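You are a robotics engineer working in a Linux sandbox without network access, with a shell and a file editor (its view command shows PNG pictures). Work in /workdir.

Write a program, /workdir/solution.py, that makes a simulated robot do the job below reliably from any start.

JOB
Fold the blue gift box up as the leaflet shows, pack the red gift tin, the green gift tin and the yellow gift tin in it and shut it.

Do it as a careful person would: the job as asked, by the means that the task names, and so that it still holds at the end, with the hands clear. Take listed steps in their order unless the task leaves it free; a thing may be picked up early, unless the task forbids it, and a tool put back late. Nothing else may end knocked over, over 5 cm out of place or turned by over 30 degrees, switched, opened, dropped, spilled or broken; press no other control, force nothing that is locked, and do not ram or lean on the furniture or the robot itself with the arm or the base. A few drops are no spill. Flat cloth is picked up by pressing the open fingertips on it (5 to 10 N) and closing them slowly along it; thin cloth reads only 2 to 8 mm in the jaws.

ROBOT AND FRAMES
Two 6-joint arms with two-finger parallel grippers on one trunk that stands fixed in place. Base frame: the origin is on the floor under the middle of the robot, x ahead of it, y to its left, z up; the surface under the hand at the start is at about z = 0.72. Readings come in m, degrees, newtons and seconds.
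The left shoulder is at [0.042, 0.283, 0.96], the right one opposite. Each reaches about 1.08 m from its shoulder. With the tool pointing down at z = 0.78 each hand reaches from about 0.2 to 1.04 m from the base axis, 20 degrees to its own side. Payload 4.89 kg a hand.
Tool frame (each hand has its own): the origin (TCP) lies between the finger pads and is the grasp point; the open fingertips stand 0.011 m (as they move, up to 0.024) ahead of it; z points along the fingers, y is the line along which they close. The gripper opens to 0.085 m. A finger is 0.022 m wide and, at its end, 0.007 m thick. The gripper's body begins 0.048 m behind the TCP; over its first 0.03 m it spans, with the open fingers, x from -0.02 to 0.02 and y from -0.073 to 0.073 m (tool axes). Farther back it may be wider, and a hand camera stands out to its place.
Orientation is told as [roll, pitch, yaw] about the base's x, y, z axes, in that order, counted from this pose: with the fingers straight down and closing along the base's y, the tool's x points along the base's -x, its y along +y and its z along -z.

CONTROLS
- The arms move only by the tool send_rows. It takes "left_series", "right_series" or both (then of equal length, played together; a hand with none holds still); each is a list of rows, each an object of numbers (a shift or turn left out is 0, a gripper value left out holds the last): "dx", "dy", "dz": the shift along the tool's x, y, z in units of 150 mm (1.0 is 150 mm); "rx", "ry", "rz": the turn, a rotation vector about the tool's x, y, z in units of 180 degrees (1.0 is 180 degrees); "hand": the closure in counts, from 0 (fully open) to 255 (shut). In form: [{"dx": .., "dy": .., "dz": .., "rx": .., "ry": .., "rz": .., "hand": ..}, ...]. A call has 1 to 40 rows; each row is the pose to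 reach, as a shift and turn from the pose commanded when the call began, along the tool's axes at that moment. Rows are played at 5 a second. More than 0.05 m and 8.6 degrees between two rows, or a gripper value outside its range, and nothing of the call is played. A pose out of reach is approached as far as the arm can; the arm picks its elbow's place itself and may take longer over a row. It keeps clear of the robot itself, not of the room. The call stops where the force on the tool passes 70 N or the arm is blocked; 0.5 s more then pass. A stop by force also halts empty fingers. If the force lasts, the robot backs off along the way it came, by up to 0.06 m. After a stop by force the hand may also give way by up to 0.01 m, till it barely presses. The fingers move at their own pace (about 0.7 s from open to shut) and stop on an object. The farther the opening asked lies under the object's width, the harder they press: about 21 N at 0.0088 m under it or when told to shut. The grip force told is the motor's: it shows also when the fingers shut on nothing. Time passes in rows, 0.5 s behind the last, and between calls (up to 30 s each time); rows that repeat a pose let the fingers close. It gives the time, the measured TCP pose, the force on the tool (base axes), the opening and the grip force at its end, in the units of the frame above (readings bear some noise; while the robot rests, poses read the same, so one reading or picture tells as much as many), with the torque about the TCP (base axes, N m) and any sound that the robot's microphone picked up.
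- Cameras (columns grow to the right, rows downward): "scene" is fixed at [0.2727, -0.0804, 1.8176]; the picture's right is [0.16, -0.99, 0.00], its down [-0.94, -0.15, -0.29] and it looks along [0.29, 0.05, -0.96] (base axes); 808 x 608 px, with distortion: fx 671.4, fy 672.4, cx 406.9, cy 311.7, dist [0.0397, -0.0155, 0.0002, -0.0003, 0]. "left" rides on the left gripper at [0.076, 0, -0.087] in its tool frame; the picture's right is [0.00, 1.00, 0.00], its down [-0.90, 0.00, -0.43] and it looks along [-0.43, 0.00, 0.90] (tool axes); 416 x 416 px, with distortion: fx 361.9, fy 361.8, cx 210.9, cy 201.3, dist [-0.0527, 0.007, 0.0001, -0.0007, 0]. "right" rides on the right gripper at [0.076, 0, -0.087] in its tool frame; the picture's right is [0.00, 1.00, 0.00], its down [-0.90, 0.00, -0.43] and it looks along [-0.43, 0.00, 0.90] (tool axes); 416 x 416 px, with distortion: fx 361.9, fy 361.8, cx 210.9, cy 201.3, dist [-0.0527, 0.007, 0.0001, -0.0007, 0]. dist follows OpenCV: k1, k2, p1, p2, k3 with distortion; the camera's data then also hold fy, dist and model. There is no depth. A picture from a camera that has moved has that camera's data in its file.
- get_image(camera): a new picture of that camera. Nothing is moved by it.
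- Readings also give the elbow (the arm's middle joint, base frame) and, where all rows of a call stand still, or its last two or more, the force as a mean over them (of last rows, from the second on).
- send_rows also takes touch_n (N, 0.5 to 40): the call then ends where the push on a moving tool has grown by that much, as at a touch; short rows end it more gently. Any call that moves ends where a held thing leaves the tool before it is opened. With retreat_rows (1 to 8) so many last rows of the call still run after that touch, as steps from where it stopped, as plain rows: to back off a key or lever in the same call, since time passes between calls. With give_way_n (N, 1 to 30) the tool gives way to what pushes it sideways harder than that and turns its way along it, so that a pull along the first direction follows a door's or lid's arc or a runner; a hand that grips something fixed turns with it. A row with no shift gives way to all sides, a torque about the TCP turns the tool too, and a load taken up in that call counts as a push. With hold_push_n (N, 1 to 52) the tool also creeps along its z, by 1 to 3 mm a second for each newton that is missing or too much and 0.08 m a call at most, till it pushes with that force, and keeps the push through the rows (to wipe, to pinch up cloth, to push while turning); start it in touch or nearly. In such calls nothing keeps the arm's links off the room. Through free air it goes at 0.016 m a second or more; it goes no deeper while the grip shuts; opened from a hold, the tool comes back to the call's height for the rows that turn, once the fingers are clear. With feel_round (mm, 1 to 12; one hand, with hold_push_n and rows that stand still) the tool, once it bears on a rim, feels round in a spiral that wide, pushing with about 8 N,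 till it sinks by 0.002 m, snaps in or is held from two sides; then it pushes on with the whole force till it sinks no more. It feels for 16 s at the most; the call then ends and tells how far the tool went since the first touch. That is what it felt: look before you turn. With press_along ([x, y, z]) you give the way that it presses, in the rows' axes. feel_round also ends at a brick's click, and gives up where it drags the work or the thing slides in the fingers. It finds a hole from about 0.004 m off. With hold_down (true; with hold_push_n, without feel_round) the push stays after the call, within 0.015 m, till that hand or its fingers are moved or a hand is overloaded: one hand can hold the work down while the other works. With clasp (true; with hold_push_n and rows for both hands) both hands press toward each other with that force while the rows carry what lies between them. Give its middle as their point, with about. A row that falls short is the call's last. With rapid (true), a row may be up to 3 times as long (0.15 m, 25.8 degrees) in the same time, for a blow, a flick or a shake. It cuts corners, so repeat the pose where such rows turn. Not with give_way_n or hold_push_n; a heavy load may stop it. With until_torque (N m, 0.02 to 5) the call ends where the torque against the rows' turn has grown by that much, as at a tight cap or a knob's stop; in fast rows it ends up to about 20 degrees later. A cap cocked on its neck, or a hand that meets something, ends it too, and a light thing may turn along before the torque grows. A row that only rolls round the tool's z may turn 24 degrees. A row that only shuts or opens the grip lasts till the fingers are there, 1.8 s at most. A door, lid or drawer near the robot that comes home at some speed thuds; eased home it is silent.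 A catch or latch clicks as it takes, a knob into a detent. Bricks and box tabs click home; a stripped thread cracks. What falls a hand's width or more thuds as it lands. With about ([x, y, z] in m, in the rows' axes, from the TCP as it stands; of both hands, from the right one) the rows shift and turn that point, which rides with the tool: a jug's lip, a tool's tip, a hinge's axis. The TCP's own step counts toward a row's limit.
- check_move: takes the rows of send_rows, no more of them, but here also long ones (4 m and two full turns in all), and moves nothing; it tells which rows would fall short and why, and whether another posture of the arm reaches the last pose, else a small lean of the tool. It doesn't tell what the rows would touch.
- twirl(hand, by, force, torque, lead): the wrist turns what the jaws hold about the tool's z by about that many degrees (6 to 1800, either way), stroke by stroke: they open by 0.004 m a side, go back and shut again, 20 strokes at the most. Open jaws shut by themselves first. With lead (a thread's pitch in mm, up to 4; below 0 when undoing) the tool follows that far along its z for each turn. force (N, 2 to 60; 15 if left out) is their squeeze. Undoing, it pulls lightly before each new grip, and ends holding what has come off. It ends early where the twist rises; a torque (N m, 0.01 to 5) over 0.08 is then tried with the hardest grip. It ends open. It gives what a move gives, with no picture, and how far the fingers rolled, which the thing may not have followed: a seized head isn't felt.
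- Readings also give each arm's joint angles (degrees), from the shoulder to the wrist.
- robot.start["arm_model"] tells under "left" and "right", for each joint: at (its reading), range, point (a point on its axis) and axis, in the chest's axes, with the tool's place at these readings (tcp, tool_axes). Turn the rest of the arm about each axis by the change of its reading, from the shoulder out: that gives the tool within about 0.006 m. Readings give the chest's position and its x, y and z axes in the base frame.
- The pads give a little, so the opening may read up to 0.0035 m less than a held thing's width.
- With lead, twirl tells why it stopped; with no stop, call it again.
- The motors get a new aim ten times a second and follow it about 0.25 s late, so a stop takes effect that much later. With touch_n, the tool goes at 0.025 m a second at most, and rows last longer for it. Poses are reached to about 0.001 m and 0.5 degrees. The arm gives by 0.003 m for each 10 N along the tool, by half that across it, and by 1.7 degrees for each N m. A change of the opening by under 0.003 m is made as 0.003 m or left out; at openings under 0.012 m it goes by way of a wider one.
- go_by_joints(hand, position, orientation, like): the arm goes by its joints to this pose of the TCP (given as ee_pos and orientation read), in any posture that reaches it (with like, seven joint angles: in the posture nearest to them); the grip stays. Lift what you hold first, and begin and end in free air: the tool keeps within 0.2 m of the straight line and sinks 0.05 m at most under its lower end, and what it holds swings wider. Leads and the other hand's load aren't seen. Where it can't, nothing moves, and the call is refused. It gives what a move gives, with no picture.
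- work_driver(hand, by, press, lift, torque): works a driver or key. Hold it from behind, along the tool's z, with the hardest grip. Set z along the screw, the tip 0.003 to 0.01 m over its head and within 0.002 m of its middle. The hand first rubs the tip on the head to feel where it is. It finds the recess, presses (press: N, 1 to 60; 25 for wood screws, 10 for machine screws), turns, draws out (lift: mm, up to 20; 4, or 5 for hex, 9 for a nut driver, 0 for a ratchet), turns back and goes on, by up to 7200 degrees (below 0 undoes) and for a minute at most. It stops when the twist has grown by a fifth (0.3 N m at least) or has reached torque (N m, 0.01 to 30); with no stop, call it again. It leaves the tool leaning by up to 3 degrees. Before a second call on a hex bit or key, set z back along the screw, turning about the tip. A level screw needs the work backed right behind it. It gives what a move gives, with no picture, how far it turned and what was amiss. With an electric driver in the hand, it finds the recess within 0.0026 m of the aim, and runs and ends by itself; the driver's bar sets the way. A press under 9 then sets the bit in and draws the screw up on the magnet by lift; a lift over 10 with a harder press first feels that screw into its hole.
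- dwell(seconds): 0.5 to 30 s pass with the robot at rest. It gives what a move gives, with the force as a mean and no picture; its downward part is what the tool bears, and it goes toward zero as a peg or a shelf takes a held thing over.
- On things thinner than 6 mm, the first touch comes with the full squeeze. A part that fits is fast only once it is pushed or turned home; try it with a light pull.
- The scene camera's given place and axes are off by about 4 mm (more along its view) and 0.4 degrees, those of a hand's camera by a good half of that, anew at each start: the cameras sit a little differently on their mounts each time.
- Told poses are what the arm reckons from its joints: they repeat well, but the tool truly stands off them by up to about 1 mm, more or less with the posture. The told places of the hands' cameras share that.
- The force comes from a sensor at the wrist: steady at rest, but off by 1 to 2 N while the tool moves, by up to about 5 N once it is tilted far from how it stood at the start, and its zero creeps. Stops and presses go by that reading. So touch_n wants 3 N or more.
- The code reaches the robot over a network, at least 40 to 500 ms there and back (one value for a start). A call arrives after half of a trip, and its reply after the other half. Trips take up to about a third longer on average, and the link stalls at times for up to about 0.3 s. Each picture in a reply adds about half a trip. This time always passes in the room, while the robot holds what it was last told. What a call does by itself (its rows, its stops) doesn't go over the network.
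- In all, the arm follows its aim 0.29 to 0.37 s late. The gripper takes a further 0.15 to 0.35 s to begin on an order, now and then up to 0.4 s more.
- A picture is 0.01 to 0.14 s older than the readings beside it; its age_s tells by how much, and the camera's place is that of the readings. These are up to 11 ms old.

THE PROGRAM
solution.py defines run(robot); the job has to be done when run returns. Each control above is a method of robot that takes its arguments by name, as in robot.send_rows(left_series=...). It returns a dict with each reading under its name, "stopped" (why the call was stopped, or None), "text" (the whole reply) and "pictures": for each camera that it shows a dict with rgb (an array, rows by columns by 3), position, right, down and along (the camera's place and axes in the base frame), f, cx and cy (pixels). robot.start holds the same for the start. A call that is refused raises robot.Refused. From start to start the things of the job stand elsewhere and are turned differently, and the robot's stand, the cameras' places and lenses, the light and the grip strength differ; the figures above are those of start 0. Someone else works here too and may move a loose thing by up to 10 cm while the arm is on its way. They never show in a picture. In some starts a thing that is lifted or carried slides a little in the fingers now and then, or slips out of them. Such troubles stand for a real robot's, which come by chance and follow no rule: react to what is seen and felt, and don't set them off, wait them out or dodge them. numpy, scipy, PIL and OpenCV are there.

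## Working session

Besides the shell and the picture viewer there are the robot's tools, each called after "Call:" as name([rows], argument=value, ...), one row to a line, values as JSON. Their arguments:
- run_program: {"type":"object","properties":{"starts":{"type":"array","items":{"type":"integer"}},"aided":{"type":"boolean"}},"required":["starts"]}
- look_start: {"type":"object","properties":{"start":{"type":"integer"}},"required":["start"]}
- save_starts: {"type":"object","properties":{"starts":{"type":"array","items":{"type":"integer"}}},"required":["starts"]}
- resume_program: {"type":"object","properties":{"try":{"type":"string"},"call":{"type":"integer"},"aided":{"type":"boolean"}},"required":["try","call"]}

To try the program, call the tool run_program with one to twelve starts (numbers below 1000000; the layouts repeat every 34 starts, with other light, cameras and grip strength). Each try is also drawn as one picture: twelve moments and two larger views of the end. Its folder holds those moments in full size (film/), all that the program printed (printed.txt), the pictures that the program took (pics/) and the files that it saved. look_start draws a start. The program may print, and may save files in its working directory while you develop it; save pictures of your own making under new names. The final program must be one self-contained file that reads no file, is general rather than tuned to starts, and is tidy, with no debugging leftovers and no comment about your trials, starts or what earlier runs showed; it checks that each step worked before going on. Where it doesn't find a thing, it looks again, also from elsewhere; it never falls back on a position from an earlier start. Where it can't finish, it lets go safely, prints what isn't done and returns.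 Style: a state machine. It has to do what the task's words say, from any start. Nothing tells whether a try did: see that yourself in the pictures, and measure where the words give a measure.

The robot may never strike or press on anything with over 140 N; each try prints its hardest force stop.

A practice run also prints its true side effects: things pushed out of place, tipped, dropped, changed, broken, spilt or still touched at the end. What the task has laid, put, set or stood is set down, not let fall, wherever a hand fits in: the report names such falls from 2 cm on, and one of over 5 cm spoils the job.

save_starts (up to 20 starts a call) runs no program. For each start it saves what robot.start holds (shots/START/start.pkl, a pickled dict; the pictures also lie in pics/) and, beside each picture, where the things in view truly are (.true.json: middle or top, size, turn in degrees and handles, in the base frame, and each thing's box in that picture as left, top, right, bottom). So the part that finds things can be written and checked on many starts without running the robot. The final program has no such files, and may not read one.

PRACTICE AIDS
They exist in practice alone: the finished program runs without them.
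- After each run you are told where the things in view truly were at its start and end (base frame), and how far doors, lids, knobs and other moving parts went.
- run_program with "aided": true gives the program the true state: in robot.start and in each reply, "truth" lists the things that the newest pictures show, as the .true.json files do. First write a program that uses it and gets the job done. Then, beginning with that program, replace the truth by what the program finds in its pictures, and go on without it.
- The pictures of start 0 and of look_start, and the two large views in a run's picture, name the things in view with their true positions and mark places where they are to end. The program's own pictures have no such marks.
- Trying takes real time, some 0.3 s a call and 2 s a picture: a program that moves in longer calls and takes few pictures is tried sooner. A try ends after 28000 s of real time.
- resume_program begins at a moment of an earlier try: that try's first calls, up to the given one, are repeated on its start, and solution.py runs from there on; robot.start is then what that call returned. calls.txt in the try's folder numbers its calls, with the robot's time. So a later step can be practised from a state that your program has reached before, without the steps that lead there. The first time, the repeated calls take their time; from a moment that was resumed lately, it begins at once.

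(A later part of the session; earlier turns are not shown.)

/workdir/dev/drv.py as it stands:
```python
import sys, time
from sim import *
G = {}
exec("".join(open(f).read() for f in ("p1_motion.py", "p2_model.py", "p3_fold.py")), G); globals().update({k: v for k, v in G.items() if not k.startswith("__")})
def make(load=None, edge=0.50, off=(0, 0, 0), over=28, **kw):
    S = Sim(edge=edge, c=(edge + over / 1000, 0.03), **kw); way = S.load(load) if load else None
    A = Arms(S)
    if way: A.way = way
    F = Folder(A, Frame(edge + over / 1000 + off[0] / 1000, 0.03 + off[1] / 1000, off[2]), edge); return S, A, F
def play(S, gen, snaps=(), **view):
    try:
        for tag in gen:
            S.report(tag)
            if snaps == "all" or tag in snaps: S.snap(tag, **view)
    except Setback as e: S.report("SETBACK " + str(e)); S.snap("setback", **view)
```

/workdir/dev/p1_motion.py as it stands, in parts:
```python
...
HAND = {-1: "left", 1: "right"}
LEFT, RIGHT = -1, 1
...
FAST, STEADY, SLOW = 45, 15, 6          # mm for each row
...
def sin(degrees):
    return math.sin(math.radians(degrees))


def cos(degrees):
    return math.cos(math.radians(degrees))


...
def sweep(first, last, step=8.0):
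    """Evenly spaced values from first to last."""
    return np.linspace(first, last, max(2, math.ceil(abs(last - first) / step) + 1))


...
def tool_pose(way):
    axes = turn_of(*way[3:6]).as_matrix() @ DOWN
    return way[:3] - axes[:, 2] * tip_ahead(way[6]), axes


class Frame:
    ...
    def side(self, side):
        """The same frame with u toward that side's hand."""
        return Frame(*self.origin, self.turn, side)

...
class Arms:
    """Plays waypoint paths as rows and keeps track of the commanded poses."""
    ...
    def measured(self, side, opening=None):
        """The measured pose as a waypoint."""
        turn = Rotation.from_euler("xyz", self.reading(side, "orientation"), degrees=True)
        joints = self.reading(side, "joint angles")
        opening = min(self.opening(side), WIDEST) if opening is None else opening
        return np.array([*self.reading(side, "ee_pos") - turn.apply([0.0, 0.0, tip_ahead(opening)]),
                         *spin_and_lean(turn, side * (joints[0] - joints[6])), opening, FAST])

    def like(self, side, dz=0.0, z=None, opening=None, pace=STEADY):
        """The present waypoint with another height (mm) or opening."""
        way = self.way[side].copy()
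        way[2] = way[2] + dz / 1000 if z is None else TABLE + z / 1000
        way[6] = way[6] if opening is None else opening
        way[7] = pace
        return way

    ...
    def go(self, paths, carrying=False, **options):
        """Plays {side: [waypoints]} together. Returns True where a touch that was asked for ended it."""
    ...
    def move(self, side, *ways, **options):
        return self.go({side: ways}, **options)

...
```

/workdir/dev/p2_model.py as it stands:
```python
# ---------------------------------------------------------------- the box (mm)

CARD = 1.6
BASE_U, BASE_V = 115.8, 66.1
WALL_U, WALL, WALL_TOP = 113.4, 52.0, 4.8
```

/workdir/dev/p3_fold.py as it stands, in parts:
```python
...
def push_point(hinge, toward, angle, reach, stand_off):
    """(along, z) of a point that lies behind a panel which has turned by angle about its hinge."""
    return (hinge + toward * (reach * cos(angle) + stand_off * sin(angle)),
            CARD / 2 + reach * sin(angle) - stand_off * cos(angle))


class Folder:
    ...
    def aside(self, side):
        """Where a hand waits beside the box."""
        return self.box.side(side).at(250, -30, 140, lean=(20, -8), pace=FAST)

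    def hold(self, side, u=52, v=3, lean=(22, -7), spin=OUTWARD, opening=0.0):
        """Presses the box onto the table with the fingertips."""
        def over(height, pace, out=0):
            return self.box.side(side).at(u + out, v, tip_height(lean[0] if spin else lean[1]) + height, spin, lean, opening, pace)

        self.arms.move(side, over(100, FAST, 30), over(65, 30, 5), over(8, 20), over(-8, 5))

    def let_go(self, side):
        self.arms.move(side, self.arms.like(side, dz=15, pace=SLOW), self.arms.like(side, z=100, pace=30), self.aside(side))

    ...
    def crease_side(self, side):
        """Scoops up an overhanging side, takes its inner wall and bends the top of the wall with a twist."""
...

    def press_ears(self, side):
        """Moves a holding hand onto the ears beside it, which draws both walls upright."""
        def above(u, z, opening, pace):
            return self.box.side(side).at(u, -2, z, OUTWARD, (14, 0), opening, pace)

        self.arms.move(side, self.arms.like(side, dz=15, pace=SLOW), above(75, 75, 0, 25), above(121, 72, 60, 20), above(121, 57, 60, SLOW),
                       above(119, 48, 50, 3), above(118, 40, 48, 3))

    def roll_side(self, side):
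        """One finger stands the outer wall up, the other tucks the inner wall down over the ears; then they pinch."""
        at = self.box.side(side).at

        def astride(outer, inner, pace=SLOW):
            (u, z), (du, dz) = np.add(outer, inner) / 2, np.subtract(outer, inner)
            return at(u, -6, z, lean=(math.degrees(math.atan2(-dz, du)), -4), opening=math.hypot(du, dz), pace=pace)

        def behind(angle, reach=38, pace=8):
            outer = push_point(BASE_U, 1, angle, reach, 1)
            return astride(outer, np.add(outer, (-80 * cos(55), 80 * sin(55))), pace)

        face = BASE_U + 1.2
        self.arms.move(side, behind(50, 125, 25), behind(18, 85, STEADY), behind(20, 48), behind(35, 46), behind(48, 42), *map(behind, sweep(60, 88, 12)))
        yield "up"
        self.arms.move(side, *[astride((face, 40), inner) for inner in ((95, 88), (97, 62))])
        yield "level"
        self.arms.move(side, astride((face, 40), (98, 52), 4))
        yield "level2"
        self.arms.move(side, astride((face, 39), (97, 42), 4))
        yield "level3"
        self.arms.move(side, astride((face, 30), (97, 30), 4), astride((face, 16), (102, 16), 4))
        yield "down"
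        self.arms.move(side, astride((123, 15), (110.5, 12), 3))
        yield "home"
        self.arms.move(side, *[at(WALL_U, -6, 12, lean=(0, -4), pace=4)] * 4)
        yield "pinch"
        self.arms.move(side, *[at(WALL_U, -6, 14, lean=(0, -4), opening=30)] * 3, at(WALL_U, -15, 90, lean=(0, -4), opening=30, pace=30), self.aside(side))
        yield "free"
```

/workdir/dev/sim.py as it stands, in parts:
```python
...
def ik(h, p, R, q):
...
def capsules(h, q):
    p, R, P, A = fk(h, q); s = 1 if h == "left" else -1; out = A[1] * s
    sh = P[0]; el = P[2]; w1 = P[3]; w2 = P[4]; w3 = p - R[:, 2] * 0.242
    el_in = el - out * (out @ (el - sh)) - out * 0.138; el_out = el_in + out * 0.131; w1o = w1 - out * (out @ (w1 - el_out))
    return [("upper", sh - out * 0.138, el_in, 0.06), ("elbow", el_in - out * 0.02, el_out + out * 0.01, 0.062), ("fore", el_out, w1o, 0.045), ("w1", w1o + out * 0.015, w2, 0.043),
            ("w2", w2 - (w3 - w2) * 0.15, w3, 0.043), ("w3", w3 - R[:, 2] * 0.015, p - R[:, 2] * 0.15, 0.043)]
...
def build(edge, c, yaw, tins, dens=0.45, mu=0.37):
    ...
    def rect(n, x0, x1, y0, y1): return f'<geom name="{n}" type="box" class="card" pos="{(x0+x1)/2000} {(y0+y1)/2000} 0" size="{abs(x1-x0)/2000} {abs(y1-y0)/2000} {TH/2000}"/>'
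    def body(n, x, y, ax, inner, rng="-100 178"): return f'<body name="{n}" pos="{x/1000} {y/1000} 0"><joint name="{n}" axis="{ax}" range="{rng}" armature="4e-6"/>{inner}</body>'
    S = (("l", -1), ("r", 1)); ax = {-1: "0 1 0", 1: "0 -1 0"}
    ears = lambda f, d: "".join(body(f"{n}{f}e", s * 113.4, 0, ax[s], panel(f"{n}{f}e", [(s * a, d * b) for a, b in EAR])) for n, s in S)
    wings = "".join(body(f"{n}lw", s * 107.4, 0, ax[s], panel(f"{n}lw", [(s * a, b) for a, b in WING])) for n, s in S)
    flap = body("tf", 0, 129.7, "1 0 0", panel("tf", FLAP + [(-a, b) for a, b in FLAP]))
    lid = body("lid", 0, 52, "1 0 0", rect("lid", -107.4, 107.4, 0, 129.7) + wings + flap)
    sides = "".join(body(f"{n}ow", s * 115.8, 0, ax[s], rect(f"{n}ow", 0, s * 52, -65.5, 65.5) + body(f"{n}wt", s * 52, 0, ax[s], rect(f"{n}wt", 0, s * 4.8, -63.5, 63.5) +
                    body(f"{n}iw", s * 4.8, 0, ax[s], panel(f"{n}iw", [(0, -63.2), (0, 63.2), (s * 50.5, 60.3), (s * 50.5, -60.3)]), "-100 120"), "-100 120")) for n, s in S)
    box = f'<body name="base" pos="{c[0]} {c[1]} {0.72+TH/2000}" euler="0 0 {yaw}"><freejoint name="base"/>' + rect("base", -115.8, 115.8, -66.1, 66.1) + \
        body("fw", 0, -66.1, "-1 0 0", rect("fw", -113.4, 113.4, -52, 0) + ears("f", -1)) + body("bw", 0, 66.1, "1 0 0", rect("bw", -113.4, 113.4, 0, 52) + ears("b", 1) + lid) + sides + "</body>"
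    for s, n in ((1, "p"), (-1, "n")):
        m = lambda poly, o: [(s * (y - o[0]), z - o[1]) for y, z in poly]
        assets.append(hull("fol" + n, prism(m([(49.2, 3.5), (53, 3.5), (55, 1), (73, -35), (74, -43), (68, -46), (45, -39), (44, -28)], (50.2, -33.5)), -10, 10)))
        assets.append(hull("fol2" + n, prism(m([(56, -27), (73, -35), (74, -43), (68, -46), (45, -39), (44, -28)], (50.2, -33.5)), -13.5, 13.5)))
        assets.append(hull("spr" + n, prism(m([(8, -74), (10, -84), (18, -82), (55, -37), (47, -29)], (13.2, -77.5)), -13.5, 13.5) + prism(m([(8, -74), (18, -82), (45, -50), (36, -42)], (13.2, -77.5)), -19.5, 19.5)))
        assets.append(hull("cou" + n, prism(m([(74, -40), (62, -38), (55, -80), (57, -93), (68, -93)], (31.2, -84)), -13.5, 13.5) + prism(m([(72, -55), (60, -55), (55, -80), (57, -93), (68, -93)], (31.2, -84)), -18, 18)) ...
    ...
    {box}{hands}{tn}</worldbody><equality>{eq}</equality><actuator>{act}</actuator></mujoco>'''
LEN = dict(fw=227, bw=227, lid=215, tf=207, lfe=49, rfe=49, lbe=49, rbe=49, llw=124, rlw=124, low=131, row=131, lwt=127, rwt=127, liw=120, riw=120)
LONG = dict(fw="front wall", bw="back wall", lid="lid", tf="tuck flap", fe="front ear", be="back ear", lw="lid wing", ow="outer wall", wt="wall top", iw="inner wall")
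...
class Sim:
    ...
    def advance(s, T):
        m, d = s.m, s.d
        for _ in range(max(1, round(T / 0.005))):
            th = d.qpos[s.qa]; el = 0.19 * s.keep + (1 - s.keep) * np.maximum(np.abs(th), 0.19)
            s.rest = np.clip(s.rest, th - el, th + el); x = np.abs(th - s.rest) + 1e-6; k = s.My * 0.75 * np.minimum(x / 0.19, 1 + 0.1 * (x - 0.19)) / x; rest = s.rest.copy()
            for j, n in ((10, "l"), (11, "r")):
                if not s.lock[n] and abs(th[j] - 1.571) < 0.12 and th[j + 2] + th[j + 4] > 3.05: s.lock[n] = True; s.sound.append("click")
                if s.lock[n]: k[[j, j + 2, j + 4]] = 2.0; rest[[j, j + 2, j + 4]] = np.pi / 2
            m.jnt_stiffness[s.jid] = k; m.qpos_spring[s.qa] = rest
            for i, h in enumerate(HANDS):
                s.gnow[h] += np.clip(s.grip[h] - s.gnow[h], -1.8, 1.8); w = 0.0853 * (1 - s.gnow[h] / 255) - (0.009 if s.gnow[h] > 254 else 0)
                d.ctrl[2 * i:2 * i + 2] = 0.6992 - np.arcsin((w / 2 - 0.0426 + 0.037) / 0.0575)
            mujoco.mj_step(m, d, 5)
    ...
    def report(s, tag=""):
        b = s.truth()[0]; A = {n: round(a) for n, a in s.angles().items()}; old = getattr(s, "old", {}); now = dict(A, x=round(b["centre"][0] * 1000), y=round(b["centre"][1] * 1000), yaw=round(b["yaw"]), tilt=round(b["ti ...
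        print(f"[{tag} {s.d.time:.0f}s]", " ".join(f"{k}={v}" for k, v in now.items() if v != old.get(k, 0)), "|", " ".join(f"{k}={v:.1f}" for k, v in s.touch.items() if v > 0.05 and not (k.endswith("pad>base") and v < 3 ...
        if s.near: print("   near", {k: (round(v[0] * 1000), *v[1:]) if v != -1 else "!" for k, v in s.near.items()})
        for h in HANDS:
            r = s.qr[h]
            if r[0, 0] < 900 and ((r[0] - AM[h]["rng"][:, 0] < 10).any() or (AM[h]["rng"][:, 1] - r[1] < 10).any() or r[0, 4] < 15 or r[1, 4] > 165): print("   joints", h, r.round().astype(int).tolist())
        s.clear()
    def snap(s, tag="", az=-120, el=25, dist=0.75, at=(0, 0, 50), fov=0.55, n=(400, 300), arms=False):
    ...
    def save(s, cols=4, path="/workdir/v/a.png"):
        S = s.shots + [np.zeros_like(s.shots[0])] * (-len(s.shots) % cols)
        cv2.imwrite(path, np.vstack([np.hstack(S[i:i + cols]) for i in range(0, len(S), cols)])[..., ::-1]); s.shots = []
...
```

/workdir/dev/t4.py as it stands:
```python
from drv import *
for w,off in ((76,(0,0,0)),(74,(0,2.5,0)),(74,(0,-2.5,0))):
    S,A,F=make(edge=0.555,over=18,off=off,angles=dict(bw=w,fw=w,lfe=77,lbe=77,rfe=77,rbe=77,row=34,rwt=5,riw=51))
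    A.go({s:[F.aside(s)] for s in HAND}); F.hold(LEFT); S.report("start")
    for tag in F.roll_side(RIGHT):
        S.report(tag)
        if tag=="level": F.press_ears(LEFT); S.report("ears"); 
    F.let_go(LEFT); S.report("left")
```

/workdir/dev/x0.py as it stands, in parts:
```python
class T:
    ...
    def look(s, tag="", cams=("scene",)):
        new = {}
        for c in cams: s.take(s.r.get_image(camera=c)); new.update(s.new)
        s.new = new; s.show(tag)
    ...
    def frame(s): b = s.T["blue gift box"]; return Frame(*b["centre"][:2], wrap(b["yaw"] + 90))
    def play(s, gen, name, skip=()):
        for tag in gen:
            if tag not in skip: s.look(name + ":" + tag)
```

```bash
cd /workdir/dev; python - <<'EOF'
s=open("p3_fold.py").read()
s=s.replace("above(121, 72, 60, 20), above(121, 57, 60, SLOW),\n                       above(119, 48, 50, 3), above(118, 40, 48, 3))","above(123, 70, 52, 20), above(123, 54, 52, SLOW),\n                       above(122, 46, 38, 3), above(122, 35, 27, 3))")
open("p3_fold.py","w").write(s)
EOF
python t4.py | cut -c1-180 | grep -v -e near -e start -e '^.up' -e free
```

```text
[level 13s] rfe=92 rbe=93 row=91 rwt=14 riw=61 | r:pad>row=1.5 r:pad>riw=2.3
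[ears 18s] fw=91 bw=88 lid=0 lfe=78 rfe=90 lbe=78 rbe=90 rwt=15 | r:pad>riw=2.2 l:pad>lfe=15.5 l:pad>lbe=10.3
[level2 18s] rwt=33 riw=75 | l:pad>lfe=15.8 l:pad>lbe=9.9 r:pad>riw=2.8
[level3 20s] rbe=89 row=89 rwt=59 riw=74 | l:pad>lfe=16.0 l:pad>lbe=9.7 r:pad>riw=2.6 r:pad>row=0.3
[down 22s] bw=89 rwt=56 riw=111 | l:pad>lfe=16.2 l:pad>lbe=9.3 r:pad>riw=2.1 r:pad>row=2.2
[home 23s] rbe=90 row=91 rwt=91 riw=90 lock=r | l:pad>lfe=16.2 l:pad>lbe=9.1 r:pad>row=4.4 r:pad>riw=1.2
[pinch 24s] rbe=89 row=90 rwt=90 | l:pad>lfe=16.2 l:pad>lbe=9.2 r:pad>row=20.6 r:pad>riw=19.9
[left 31s] fw=85 bw=85 rfe=89 | l:pad>lfe=8.2 l:pad>lbe=5.3
[level 13s] rfe=99 rbe=100 row=93 rwt=12 riw=59 | r:pad>row=3.6 r:pad>riw=2.9
[ears 18s] fw=91 bw=88 lid=0 lfe=79 rfe=90 lbe=79 rbe=90 row=91 rwt=16 riw=60 y=31 | r:pad>riw=2.6 l:pad>lfe=14.8 l:pad>lbe=11.6 r:pad>row=1.1
[level2 18s] rwt=29 riw=78 | l:pad>lfe=14.8 l:pad>lbe=11.6 r:pad>riw=2.5 r:pad>row=0.7
[level3 20s] rwt=53 | l:pad>lfe=14.8 l:pad>lbe=11.6 r:pad>riw=2.4 r:pad>row=1.1
[down 22s] rfe=89 rbe=89 row=90 rwt=44 riw=120 | l:pad>lfe=14.7 l:pad>lbe=11.5 r:pad>row=4.4 r:pad>riw=3.0
[home 23s] rfe=90 rbe=90 row=91 rwt=90 riw=90 lock=r | l:pad>lfe=14.5 l:pad>lbe=11.4 r:pad>row=8.5 r:pad>riw=1.2
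[pinch 24s] rfe=89 rbe=89 row=90 | l:pad>lfe=14.6 l:pad>lbe=11.3 r:pad>row=28.7 r:pad>riw=21.2
[left 31s] fw=85 bw=85 lfe=78 lbe=78 | l:pad>lfe=7.8 l:pad>lbe=5.2
[level 13s] fw=75 bw=74 rfe=90 rbe=92 row=89 rwt=14 riw=62 | r:pad>row=2.5 r:pad>riw=3.5
[ears 18s] fw=91 bw=89 lid=0 lfe=78 rfe=89 lbe=78 rbe=89 rwt=15 | r:pad>riw=3.1 l:pad>lfe=17.0 l:pad>lbe=10.8
[level2 18s] row=88 rwt=32 riw=78 | l:pad>lfe=17.3 l:pad>lbe=9.3 r:pad>riw=3.0
[level3 20s] row=85 rwt=57 riw=77 | l:pad>lfe=17.3 l:pad>lbe=9.2 r:pad>riw=2.7 r:pad>row=0.4
[down 22s] row=89 rwt=78 riw=92 | l:pad>lfe=17.5 l:pad>lbe=9.0 r:pad>riw=2.4
[home 23s] row=90 rwt=91 riw=90 lock=r | l:pad>lfe=17.6 l:pad>lbe=8.8 r:pad>row=0.8 r:pad>riw=5.4
[pinch 24s] lfe=76 rfe=90 lbe=77 row=89 rwt=90 y=29 | l:pad>lfe=17.0 l:pad>lbe=8.9 r:pad>row=20.5 r:pad>riw=24.7
[left 31s] fw=85 bw=85 lfe=78 rfe=89 | l:pad>lfe=8.1 l:pad>lbe=5.6
```

```bash
cd /workdir/dev; sed -i 's/th\[j + 2\] + th\[j + 4\] > 3.05:/th[j + 2] + th[j + 4] > 3.08 and th[j + 2] > 1.36:/' sim.py; python - <<'EOF'
s=open("p3_fold.py").read()
s=s.replace("for inner in ((95, 88), (97, 62))])","for inner in ((100, 84), (105, 69), (103, 63))])")
s=s.replace("astride((face, 40), (98, 52), 4))","astride((face, 40), (101, 58), 3), astride((face, 40), (100, 52), 3))")
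s=s.replace("astride((face, 39), (97, 42), 4))","astride((face, 39), (100, 42), 3))")
s=s.replace("astride((face, 30), (97, 30), 4), astride((face, 16), (102, 16), 4))","astride((face, 30), (101, 30), 4), astride((face, 16), (103, 16), 4))")
open("p3_fold.py","w").write(s)
EOF
python t4.py | cut -c1-180 | grep -v -e near -e start -e '^.up' -e free
```

```text
[level 14s] rfe=90 rbe=90 row=90 rwt=11 riw=57 | r:pad>row=1.8 r:pad>riw=2.2
[ears 18s] fw=91 bw=88 lid=0 lfe=78 rfe=89 lbe=78 rbe=89 row=89 rwt=12 y=31 | r:pad>riw=1.8 l:pad>lfe=17.0 l:pad>lbe=10.3
[level2 19s] rwt=45 riw=65 | l:pad>lfe=17.3 l:pad>lbe=8.2 r:pad>riw=3.6
[level3 21s] row=87 rwt=76 riw=61 | l:pad>lfe=17.4 l:pad>lbe=8.1 r:pad>riw=3.0 r:pad>row=0.5
[down 23s] row=89 rwt=86 riw=84 | l:pad>lfe=17.5 l:pad>lbe=8.0 r:pad>riw=2.5
[home 23s] rfe=90 rbe=90 row=91 rwt=91 riw=90 lock=r | l:pad>lfe=17.5 l:pad>lbe=7.8 r:pad>row=2.8 r:pad>riw=3.4
[pinch 25s] rbe=89 row=89 rwt=90 riw=91 | l:pad>lfe=17.4 l:pad>lbe=7.9 r:pad>row=19.9 r:pad>riw=24.8
[left 31s] fw=85 bw=85 rfe=89 | l:pad>lfe=8.6 l:pad>lbe=5.1
[level 14s] fw=73 rfe=97 rbe=98 row=93 rwt=9 riw=55 | r:pad>row=3.8 r:pad>riw=2.3
[ears 18s] fw=91 bw=88 lid=0 rfe=89 lbe=78 rbe=89 row=87 rwt=12 riw=58 x=574 y=36 | r:pad>riw=2.2 l:pad>lfe=20.2 l:pad>lbe=9.0
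[level2 19s] row=86 rwt=47 riw=65 | l:pad>lfe=20.5 l:pad>lbe=8.0 r:pad>riw=3.5
[level3 21s] row=87 rwt=73 riw=68 | l:pad>lfe=20.5 l:pad>lbe=7.7 r:pad>riw=3.4
[down 23s] row=89 rwt=85 riw=88 | l:pad>lfe=20.4 l:pad>lbe=7.6 r:pad>riw=3.0
[home 23s] rwt=91 riw=90 y=35 lock=r | l:pad>lfe=20.3 l:pad>lbe=7.5 r:pad>row=0.9 r:pad>riw=8.0
[pinch 25s] lfe=76 rfe=90 lbe=76 x=573 y=34 | l:pad>lfe=19.4 l:pad>lbe=6.8 r:pad>row=20.6 r:pad>riw=29.6
[left 31s] fw=85 bw=85 lfe=77 rfe=89 lbe=77 | l:pad>lfe=9.7 l:pad>lbe=4.7
[level 14s] rfe=88 rbe=89 row=87 rwt=12 riw=58 | r:pad>row=1.9 r:pad>riw=2.8
[ears 18s] fw=91 bw=89 lid=0 rfe=89 lbe=78 | r:pad>riw=2.3 l:pad>lfe=16.7 l:pad>lbe=11.1
[level2 19s] lbe=77 rwt=45 riw=66 | l:pad>lfe=17.0 l:pad>lbe=10.7 r:pad>riw=3.4
[level3 21s] lbe=78 rwt=72 riw=68 | l:pad>lfe=17.1 l:pad>lbe=10.3 r:pad>riw=3.0
[down 23s] row=89 rwt=84 riw=88 | l:pad>lfe=17.2 l:pad>lbe=10.1 r:pad>riw=2.9
[home 23s] row=90 rwt=91 riw=90 lock=r | l:pad>lfe=17.3 l:pad>lbe=9.6 r:pad>row=0.9 r:pad>riw=6.0
[pinch 25s] lfe=76 rfe=90 lbe=76 row=89 y=29 | l:pad>lfe=16.7 l:pad>lbe=9.7 r:pad>row=18.9 r:pad>riw=23.9
[left 31s] fw=85 bw=85 lfe=77 rfe=89 lbe=77 | l:pad>lfe=8.3 l:pad>lbe=5.8
```

```bash
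cd /workdir/dev; cat > x1.py <<'EOF'
def run(robot):
    A = Arms(robot); t = T(robot, A); EDGE = 0.555; ALL = ("scene", "left", "right")
    t.look("start"); F = Folder(A, t.frame(), EDGE)
    def sync(): F.box = t.frame()
    A.way[LEFT][6] = 0
    try:
        A.move(LEFT, A.like(LEFT, dz=20, pace=SLOW)); A.way[LEFT] = A.measured(LEFT, 0); F.hold(LEFT)
        for tag in F.roll_side(RIGHT):
            t.look(tag)
            if tag == "level": F.press_ears(LEFT); t.look("ears", ALL)
        F.let_go(LEFT); F.hold(RIGHT); t.look("swapped"); sync()
        t.play(F.crease_side(LEFT), "crease", ["fork", "raise", "twist"]); sync()
        for tag in F.roll_side(LEFT): t.look(tag)
        F.let_go(RIGHT); t.look("end", ALL)
    except Setback as e: print(e); t.look("setback", ALL)
EOF
cat p1_motion.py p2_model.py p3_fold.py x0.py x1.py > ../solution.py
```

```text
(no output)
```

Call:
resume_program(try="runs/015_start31", call=54, aided=true)

```text
start 31: the program ran to its end; ended at 261 s after 52 calls; force stops 0; side effects: none; picture: runs/017_start31/film.png
truly, at the start (base frame, m): blue gift box middle [0.694, 0.019, 0.721], turned -87.0 degrees; red gift tin middle [0.671, -0.384, 0.731], turned 179.0 degrees; blue gift box inside top [0.698, 0.02, 0.722], turned -87.0 degrees; green gift tin middle [0.825, -0.295, 0.731], turned -81.0 degrees; yellow gift tin middle [0.856, 0.404, 0.731], turned 53.0 degrees; blue gift box right front ear middle [0.61, -0.127, 0.721], turned to -0.0 degrees (shut 90.0, open 0.0); blue gift box left inner wall middle [0.685, 0.217, 0.721], turned to 0.0 degrees (shut 90.0, open 0.0); blue gift box right inner wall middle [0.703, -0.179, 0.721], turned to 0.0 degrees (shut 90.0, open 0.0); blue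 gift box left wall top middle [0.686, 0.189, 0.721], turned to 0.0 degrees (shut 90.0, open 0.0); blue gift box right wall top middle [0.701, -0.151, 0.721], turned to 0.0 degrees (shut 90.0, open 0.0); blue gift box left outer wall middle [0.687, 0.161, 0.721], turned to 0.0 degrees (shut 90.0, open 0.0); blue gift box right outer wall middle [0.7, -0.122, 0.721], turned to 0.0 degrees (shut 90.0, open 0.0); blue gift box left front ear middle [0.597, 0.158, 0.721], turned to -0.0 degrees (shut 90.0, open 0.0); blue gift box left back ear middle [0.778, 0.166, 0.721], turned to 0.0 degrees (shut 90.0, open 0.0); blue gift box front wall middle [0.602, 0.015, 0.721], turned to 0.0 degrees (shut 90.0, open 0.0); blue gift box right back ear middle [0.791, -0.119, 0.721], turned to 0.0 degrees (shut 90.0, open 0.0)
truly, at the end (base frame, m): blue gift box middle [0.573, 0.012, 0.721], turned -90.0 degrees; red gift tin middle [0.671, -0.384, 0.731], turned 179.0 degrees; blue gift box inside top [0.577, 0.012, 0.722], turned -90.0 degrees; green gift tin middle [0.825, -0.295, 0.731], turned -81.0 degrees; yellow gift tin middle [0.856, 0.404, 0.731], turned 53.0 degrees; blue gift box left inner wall middle [0.572, 0.15, 0.786], turned to 69.8 degrees (shut 90.0, open 0.0); blue gift box left wall top middle [0.572, 0.163, 0.763], turned to 5.0 degrees (shut 90.0, open 0.0); blue gift box left lid wing middle [0.657, 0.139, 0.84], turned to 8.3 degrees (shut 90.0, open 0.0); blue gift box right wall top middle [0.573, -0.141, 0.76], turned to 27.6 degrees (shut 90.0, open 0.0); blue gift box right inner wall middle [0.573, -0.121, 0.776], turned to 74.4 degrees (shut 90.0, open 0.0); blue gift box left outer wall middle [0.572, 0.145, 0.741], turned to 49.7 degrees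 (shut 90.0, open 0.0); blue gift box left front ear middle [0.531, 0.131, 0.75], turned to 80.0 degrees (shut 90.0, open 0.0); blue gift box right lid wing middle [0.661, -0.114, 0.839], turned to 0.0 degrees (shut 90.0, open 0.0); blue gift box left back ear middle [0.614, 0.131, 0.75], turned to 79.5 degrees (shut 90.0, open 0.0); blue gift box right outer wall middle [0.573, -0.122, 0.739], turned to 44.7 degrees (shut 90.0, open 0.0); blue gift box right front ear middle [0.532, -0.107, 0.75], turned to 78.3 degrees (shut 90.0, open 0.0)
truly, parts that move: blue gift box right front ear turns from 90 (shut) to 0 (open) degrees: -0 at the start, -71.9 to 145.9 on the way, 78.3 at the end; blue gift box left inner wall turns from 90 (shut) to 0 (open) degrees: 0 at the start, 0 to 119.1 on the way, 69.8 at the end; blue gift box right inner wall turns from 90 (shut) to 0 (open) degrees: 0 at the start, -0.3 to 135.5 on the way, 74.4 at the end; blue gift box left wall top turns from 90 (shut) to 0 (open) degrees: 0 at the start, 0 to 16 on the way, 5 at the end; blue gift box right wall top turns from 90 (shut) to 0 (open) degrees: 0 at the start, 0 to 54.1 on the way, 27.6 at the end; blue gift box left outer wall turns from 90 (shut) to 0 (open) degrees: 0 at the start, 0 to 90.7 on the way, 49.7 at the end; blue gift box right outer wall turns from 90 (shut) to 0 (open) degrees: 0 at the start, -0.1 to 90.6 on the way, 44.7 at the end; blue gift box left front ear turns from 90 (shut) to 0 (open) degrees: -0 at the start, -71.9 to 147.8 on the way, 80 at the end
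 lfe=79 rfe=90 lbe=78 rbe=90 llw=5 F [-1  1 10] [-1 -2  0] clicks 0
level2 t=188 ([0.572, 0.0, 0.721], -90.0, 0) rwt=14 riw=96 row=89 lfe=79 rfe=90 lbe=78 rbe=90 llw=5 F [-1  0  9] [ 0 -2  1] clicks 0
level3 t=190 ([0.572, 0.0, 0.721], -90.0, 0) rwt=14 riw=122 row=87 lfe=79 rfe=90 lbe=78 rbe=90 llw=5 F [-1  0  9] [ 0 -1  1] clicks 0
down t=192 ([0.572, 0.0, 0.721], -90.0, 0) riw=135 rwt=32 row=91 rfe=90 rbe=90 lfe=79 lbe=78 llw=5 F [-1  1  9] [1 3 4] clicks 0
home t=194 ([0.573, -0.001, 0.721], -90.0, 0) riw=127 row=90 rwt=52 rfe=90 rbe=90 lfe=78 lbe=76 llw=5 F [-1  0  9] [ 1 -2  6] clicks 0
pinch t=196 ([0.573, -0.001, 0.721], -90.0, 0) riw=125 row=90 rwt=54 rfe=90 rbe=90 lfe=78 lbe=76 llw=5 F [-1  1  9] [-1  0  6] clicks 0
free t=200 ([0.572, -0.002, 0.723], -90.0, 1) lfe=78 lbe=76 llw=4 fw=91 bw=91 lid=-2 rwt=28 F [-1  2  8] [ 0 -1 -1] clicks 0
swapped t=210 ([0.573, -0.002, 0.721], -90.0, 0) rbe=82 rfe=83 row=51 riw=75 bw=82 rwt=28 fw=84 lid=-1 llw=8 F [0 0 1] [-4 -2 19] clicks 0
crease:rest t=229 ([0.574, -0.002, 0.721], -90.0, 0) row=51 riw=75 rfe=79 rbe=77 liw=51 rwt=28 bw=76 fw=79 lwt=4 llw=8 lfe=78 F [-1  0 -1] [-2 -2 19] clicks 0
up t=236 ([0.574, -0.002, 0.721], -90.0, 0) liw=51 lwt=4 low=85 lfe=88 lbe=88 row=51 riw=75 rfe=78 rbe=76 rwt=28 bw=75 F [3 4 1] [-1 -1 19] clicks 0
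level t=240 ([0.574, -0.002, 0.721], -90.0, 0) lwt=7 liw=66 low=88 lfe=89 lbe=89 row=51 riw=75 rfe=78 rbe=76 rwt=28 bw=75 F [2 4 2] [-1 -1 19] clicks 0
level2 t=242 ([0.574, -0.002, 0.721], -90.0, 0) lwt=6 liw=86 low=91 lfe=91 lbe=92 row=50 riw=75 rbe=76 rfe=78 rwt=28 bw=75 F [-3  2 13] [ 0 -1 18] clicks 0
level3 t=244 ([0.574, -0.002, 0.721], -90.0, 0) lwt=8 liw=102 low=90 lfe=91 lbe=90 row=48 rbe=76 rfe=77 riw=75 rwt=28 bw=77 F [-6  0 23] [ 0 -1 18] clicks 0
down t=248 ([0.574, 0.007, 0.721], -91.0, 0) liw=114 lwt=16 low=90 lfe=90 lbe=90 rbe=77 row=45 rfe=77 riw=74 rwt=28 bw=80 F [ 2 -6  9] [0 1 2] clicks 0
home t=250 ([0.573, 0.008, 0.721], -90.0, 0) liw=115 low=90 lwt=16 lfe=90 lbe=90 rbe=78 row=45 rfe=78 riw=74 rwt=28 bw=80 F [3 0 8] [0 1 2] clicks 0
pinch t=252 ([0.573, 0.011, 0.721], -90.0, 0) liw=119 low=90 lwt=16 lfe=90 lbe=90 rbe=78 row=45 rfe=78 riw=74 rwt=28 bw=80 F [ 1 -3  5] [0 0 1] clicks 0
free t=255 ([0.573, 0.012, 0.721], -90.0, 0) rbe=78 row=45 rfe=78 riw=74 rwt=28 bw=80 fw=81 liw=70 lwt=5 F [1 0 1] [-1 -2  3] clicks 0
end t=260 ([0.573, 0.012, 0.721], -90.0, 0) liw=70 lwt=5 llw=8 rwt=28 riw=74 low=50 lfe=80 lbe=80 row=45 rfe=78 F [1 0 0] [0 0 0] clicks 0
```

```bash
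cd /workdir/dev; sed -i 's/lwt=127, rwt=127, liw=120, riw=120/lwt=175, rwt=175, liw=126, riw=126/; s/, "-100 120"), "-100 120"))/, "-100 170"), "-100 170"))/' sim.py; python - <<'EOF'
s=open("p3_fold.py").read()
a=s.index("    def press_ears(self")
s=s[:a]+'''    def roll_side(self, side):
        """One finger stands the outer wall up, the other tucks the inner wall down over the ears; then they pinch."""
        at = self.box.side(side).at

        def astride(outer, inner, pace=SLOW, lean=-4):
            (u, z), (du, dz) = np.add(outer, inner) / 2, np.subtract(outer, inner)
            return at(u, -4, z, lean=(math.degrees(math.atan2(-dz, du)), lean), opening=math.hypot(du, dz), pace=pace)

        def behind(angle, reach=38, pace=8):
            outer = push_point(BASE_U, 1, angle, reach, 1)
            return astride(outer, np.add(outer, (-80 * cos(50), 80 * sin(50))), pace)

        face = BASE_U + 1.5
        self.arms.move(side, behind(50, 125, 25), behind(18, 85, STEADY), behind(20, 48), *map(behind, sweep(35, 88, 12)),
                       astride((face, 37), (86, 86)), astride((face, 37), (84, 62)), astride((face, 35), (82, 45)))
        yield "level"
        self.arms.move(side, astride((face, 28), (82, 28), lean=-10), astride((face, 22), (94, 22), 3, -18),
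                       astride((face, 18), (105, 18), 3, -18), *[at(WALL_U, -4, 16, lean=(0, -18), pace=4)] * 4)
        yield "pinch"

    def lock_side(self, side):
        """The other hand presses the top of the pinched wall down with the back of a finger till the tabs click."""
        arms, at = self.arms, self.box.side(side).at

        def over(u, v, z, pace, lean=62):
            return at(u, v, z, lean=(-lean, -12), pace=pace)

        arms.move(-side, arms.like(-side, dz=15, pace=SLOW), arms.like(-side, z=85, pace=25), over(20, 30, 90, 30, 50), over(128, 32, 76, 20))
        yield "over"
        arms.move(-side, over(128, 32, 66, 4))
        yield "66"
        for z in (62, 59, 56):
            arms.go({-side: [over(128, 32, z, 2)], side: [arms.like(side, dz=-2)]})
            yield str(z)
        arms.move(-side, over(128, 32, 76, 8), over(20, 30, 90, 30, 50))
        arms.move(side, *[arms.like(side, opening=30)] * 3)
        yield "open"
        arms.move(side, at(WALL_U, -30, 90, lean=(0, -18), opening=30, pace=25), self.aside(side))
        yield "free"
'''
open("p3_fold.py","w").write(s)
EOF
cat > t4.py <<'EOF'
from drv import *
for w,off,sd in ((77,(0,0,0),RIGHT),):
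    S,A,F=make(edge=0.555,over=18,off=off,angles=dict(bw=w,fw=w,lfe=77,lbe=77,rfe=77,rbe=77,row=34,rwt=5,riw=51))
    A.go({s:[F.aside(s)] for s in HAND}); F.hold(-sd); S.report("start")
    play(S,F.roll_side(sd))
    for tag in F.lock_side(sd):
        S.report(tag)
        if tag=="59": S.snap(az=-90,el=15,dist=0.6,at=(60,0,70),arms=True); S.snap(az=-60,el=70,dist=0.7,at=(60,0,70),arms=False); S.snap(az=10,el=10,dist=0.6,at=(100,0,70),arms=True)
S.save(3)
EOF
python t4.py | cut -c1-220
```

```text
[start 6s] fw=77 bw=76 lid=-1 lfe=77 rfe=77 lbe=77 rbe=77 row=34 rwt=5 riw=51 x=573 y=30 yaw=-90 lock= | 
[level 13s] rfe=91 rbe=91 row=91 rwt=9 riw=95 | r:pad>row=1.8 r:pad>riw=11.0
[pinch 16s] bw=77 rfe=89 rbe=89 row=90 rwt=11 riw=110 y=29 | r:pad>riw=65.3 r:pad>row=1.9
[over 22s] fw=78 bw=78 lid=0 rwt=17 riw=115 y=23 | r:pad>riw=64.3 r:pad>row=7.0
   near {'arms': (0, 'left:palm', 'right:couplerp', 21.1)}
[66 23s] fw=79 rwt=19 y=22 | r:pad>row=9.3 r:pad>riw=58.3 l:palm>right:couplerp=12.9
   near {'arms': (0, 'left:palm', 'right:couplerp', 21.8)}
[62 24s] bw=79 rwt=20 riw=116 | r:pad>row=10.0 r:pad>riw=56.5 l:palm>right:couplerp=11.5
   near {'arms': (0, 'left:palm', 'right:couplerp', 23.1)}
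[59 25s] rwt=21 riw=117 | r:pad>row=11.1 r:pad>riw=56.2 l:palm>right:couplerp=11.8 l:pad>rwt=1.2
   near {'arms': (0, 'left:palm', 'right:couplerp', 24.0)}
[56 25s] rwt=22 | r:pad>row=11.7 l:pad>rwt=9.3 r:pad>riw=52.2 l:palm>right:couplerp=11.2
   near {'arms': (0, 'left:palm', 'right:couplerp', 24.7)}
[open 28s] fw=80 row=89 rwt=26 riw=118 y=21 | r:pad>row=13.7 r:pad>riw=46.2 l:palm>right:couplerp=15.6
   near {'arms': (0, 'left:palm', 'right:couplerp', 25.8)}
[free 31s] bw=80 lid=-22 tf=1 lwt=-1 liw=-1 x=499 y=-122 yaw=-75 tilt=48 | r:pad>row=21.8 r:pad>riw=18.0 r:linkp>fw=1.8
```

View /workdir/v/a.png

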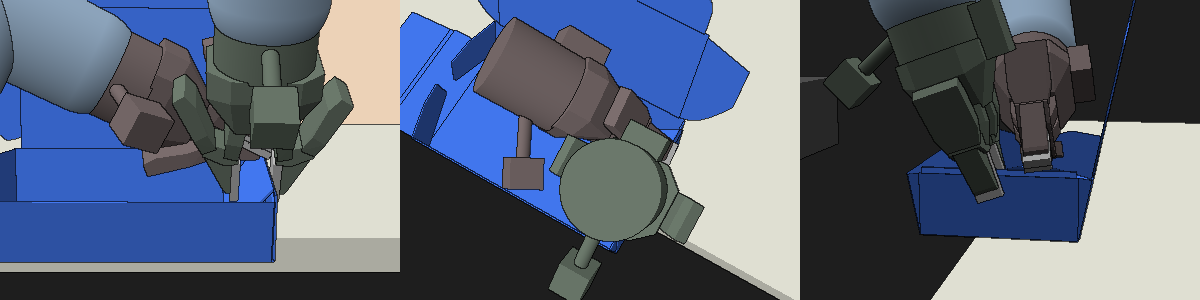

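```bash
cd /workdir/dev; cat >> sim.py <<'EOF'
def place(S, h, p, R, opening):
    """puts a hand at a pose, statically"""
    m, d = S.m, S.d; a = S.adr[h]; d.qpos[a:a + 3] = p; q = np.zeros(4); mujoco.mju_mat2Quat(q, np.ascontiguousarray(R).ravel()); d.qpos[a + 3:a + 7] = q
    th = 0.6992 - np.arcsin((opening / 2000 - 0.0426 + 0.037) / 0.0575)
    for n in "pn": d.joint(f"{h}_a{n}").qpos = th; d.joint(f"{h}_b{n}").qpos = -th; d.joint(f"{h}_c{n}").qpos = th
    S.q[h], e = ik(h, p, R, S.q[h])
    for n, a, b, r in capsules(h, S.q[h]):
        i = m.body(f"{h}_{n}").mocapid[0]; d.mocap_pos[i] = (a + b) / 2; mujoco.mju_quatZ2Vec(d.mocap_quat[i], b - a)
    mujoco.mj_kinematics(m, d); return e
def gap(S, A, B, lim=0.05):
    m, d = S.m, S.d; X = d.geom_xpos; rb = m.geom_rbound; A = np.array(A); B = np.array(B); best = (lim * 1000, "", "")
    D = np.linalg.norm(X[A][:, None] - X[B][None], axis=2) - rb[A][:, None] - rb[B][None]
    for i, j in zip(*np.where(D < lim)):
        x = mujoco.mj_geomDistance(m, d, A[i], B[j], lim, None) * 1000
        if x < best[0] and x != 0: best = (round(x, 1), S.gname[A[i]], S.gname[B[j]])
    return best
EOF
cat > t5.py <<'EOF'
from drv import *
import itertools
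S,A,F=make(edge=0.555,over=18); 
for n,a in dict(bw=85,fw=85,lfe=77,lbe=77,rfe=90,rbe=90,row=90,rwt=90,riw=90).items(): S.d.joint(n).qpos=np.radians(a)
at=F.box.side(RIGHT).at; g=lambda *n:[S.gname.index(x) for x in n]
lid=g("lid","rlw","llw","tf","bw","fw"); res={"tip":[], "back":[]}
for wv,wl in ((-25,-15),(-32,-12),(-20,-22),(-32,-18)):
    place(S,"right",*tool_pose(at(WALL_U,wv,16,lean=(0,wl),opening=6)),6); wg=gap(S,S.G["right"],lid)
    for v,lv,lu,sp in itertools.product((20,28,36,44),(0,-6,-12,-18),(8,16,24,62),(-20,0,20)):
        if lu==62: w=at(128,v,61,sp,(-lu,lv)); o=0
        else:
            o=85; w=at(WALL_U-1,v,54,sp,(-lu,lv),o); p,R=tool_pose(w); w[:3]+=R[:,1]*0.046
        e=place(S,"left",*tool_pose(w),o); a=gap(S,S.G["left"],S.G["right"]); b=gap(S,S.G["left"],lid)
        res["back" if lu==62 else "tip"].append((min(a[0],b[0]+6,wg[0]+6),wv,wl,v,lv,lu,sp,a,b,wg[0]))
for k in res:
    for r in sorted(res[k],reverse=True)[:7]: print(k,r)
EOF
python t5.py
```

```text
tip (14.0, -32, -18, 28, -6, 16, 0, (14.0, 'left:cam', 'right:palm'), (22.0, 'left:palm', 'lid'), 9.4)
tip (11.9, -20, -22, 28, -12, 16, 0, (11.9, 'left:palm', 'right:block'), (13.5, 'left:block', 'lid'), 14.7)
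tip (11.1, -20, -22, 28, -6, 16, 0, (11.1, 'left:couplern', 'right:block'), (22.0, 'left:palm', 'lid'), 14.7)
tip (10.8, -20, -22, 36, -12, 16, 0, (10.8, 'left:cam', 'right:couplerp'), (5.5, 'left:block', 'lid'), 14.7)
tip (8.3, -20, -22, 20, 0, 16, 0, (11.8, 'left:couplern', 'right:block'), (2.3, 'left:block', 'lid'), 14.7)
tip (8.3, -32, -18, 20, 0, 16, 0, (15.3, 'left:cam', 'right:palm'), (2.3, 'left:block', 'lid'), 9.4)
tip (8.0, -20, -22, 28, -6, 24, 0, (11.0, 'left:couplern', 'right:block'), (2.0, 'left:block', 'lid'), 14.7)
back (13.7, -20, -22, 20, -6, 62, 20, (15.9, 'left:cam', 'right:palm'), (7.7, 'left:block', 'lid'), 14.7)
back (13.7, -32, -18, 20, -6, 62, 20, (13.8, 'left:cam', 'right:palm'), (7.7, 'left:block', 'lid'), 9.4)
back (12.6, -32, -12, 20, -6, 62, 0, (12.6, 'left:cam', 'right:couplerp'), (8.4, 'left:block', 'lid'), 14.8)
back (11.3, -32, -12, 20, -6, 62, 20, (11.3, 'left:couplern', 'right:block'), (7.7, 'left:block', 'lid'), 14.8)
back (10.7, -25, -15, 20, -6, 62, 20, (10.7, 'left:couplern', 'right:block'), (7.7, 'left:block', 'lid'), 17.9)
back (9.7, -32, -18, 20, -6, 62, -20, (9.7, 'left:couplern', 'right:palm'), (8.4, 'left:block', 'lid'), 9.4)
back (9.4, -32, -18, 20, -6, 62, 0, (9.4, 'left:couplern', 'right:block'), (8.4, 'left:block', 'lid'), 9.4)
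```

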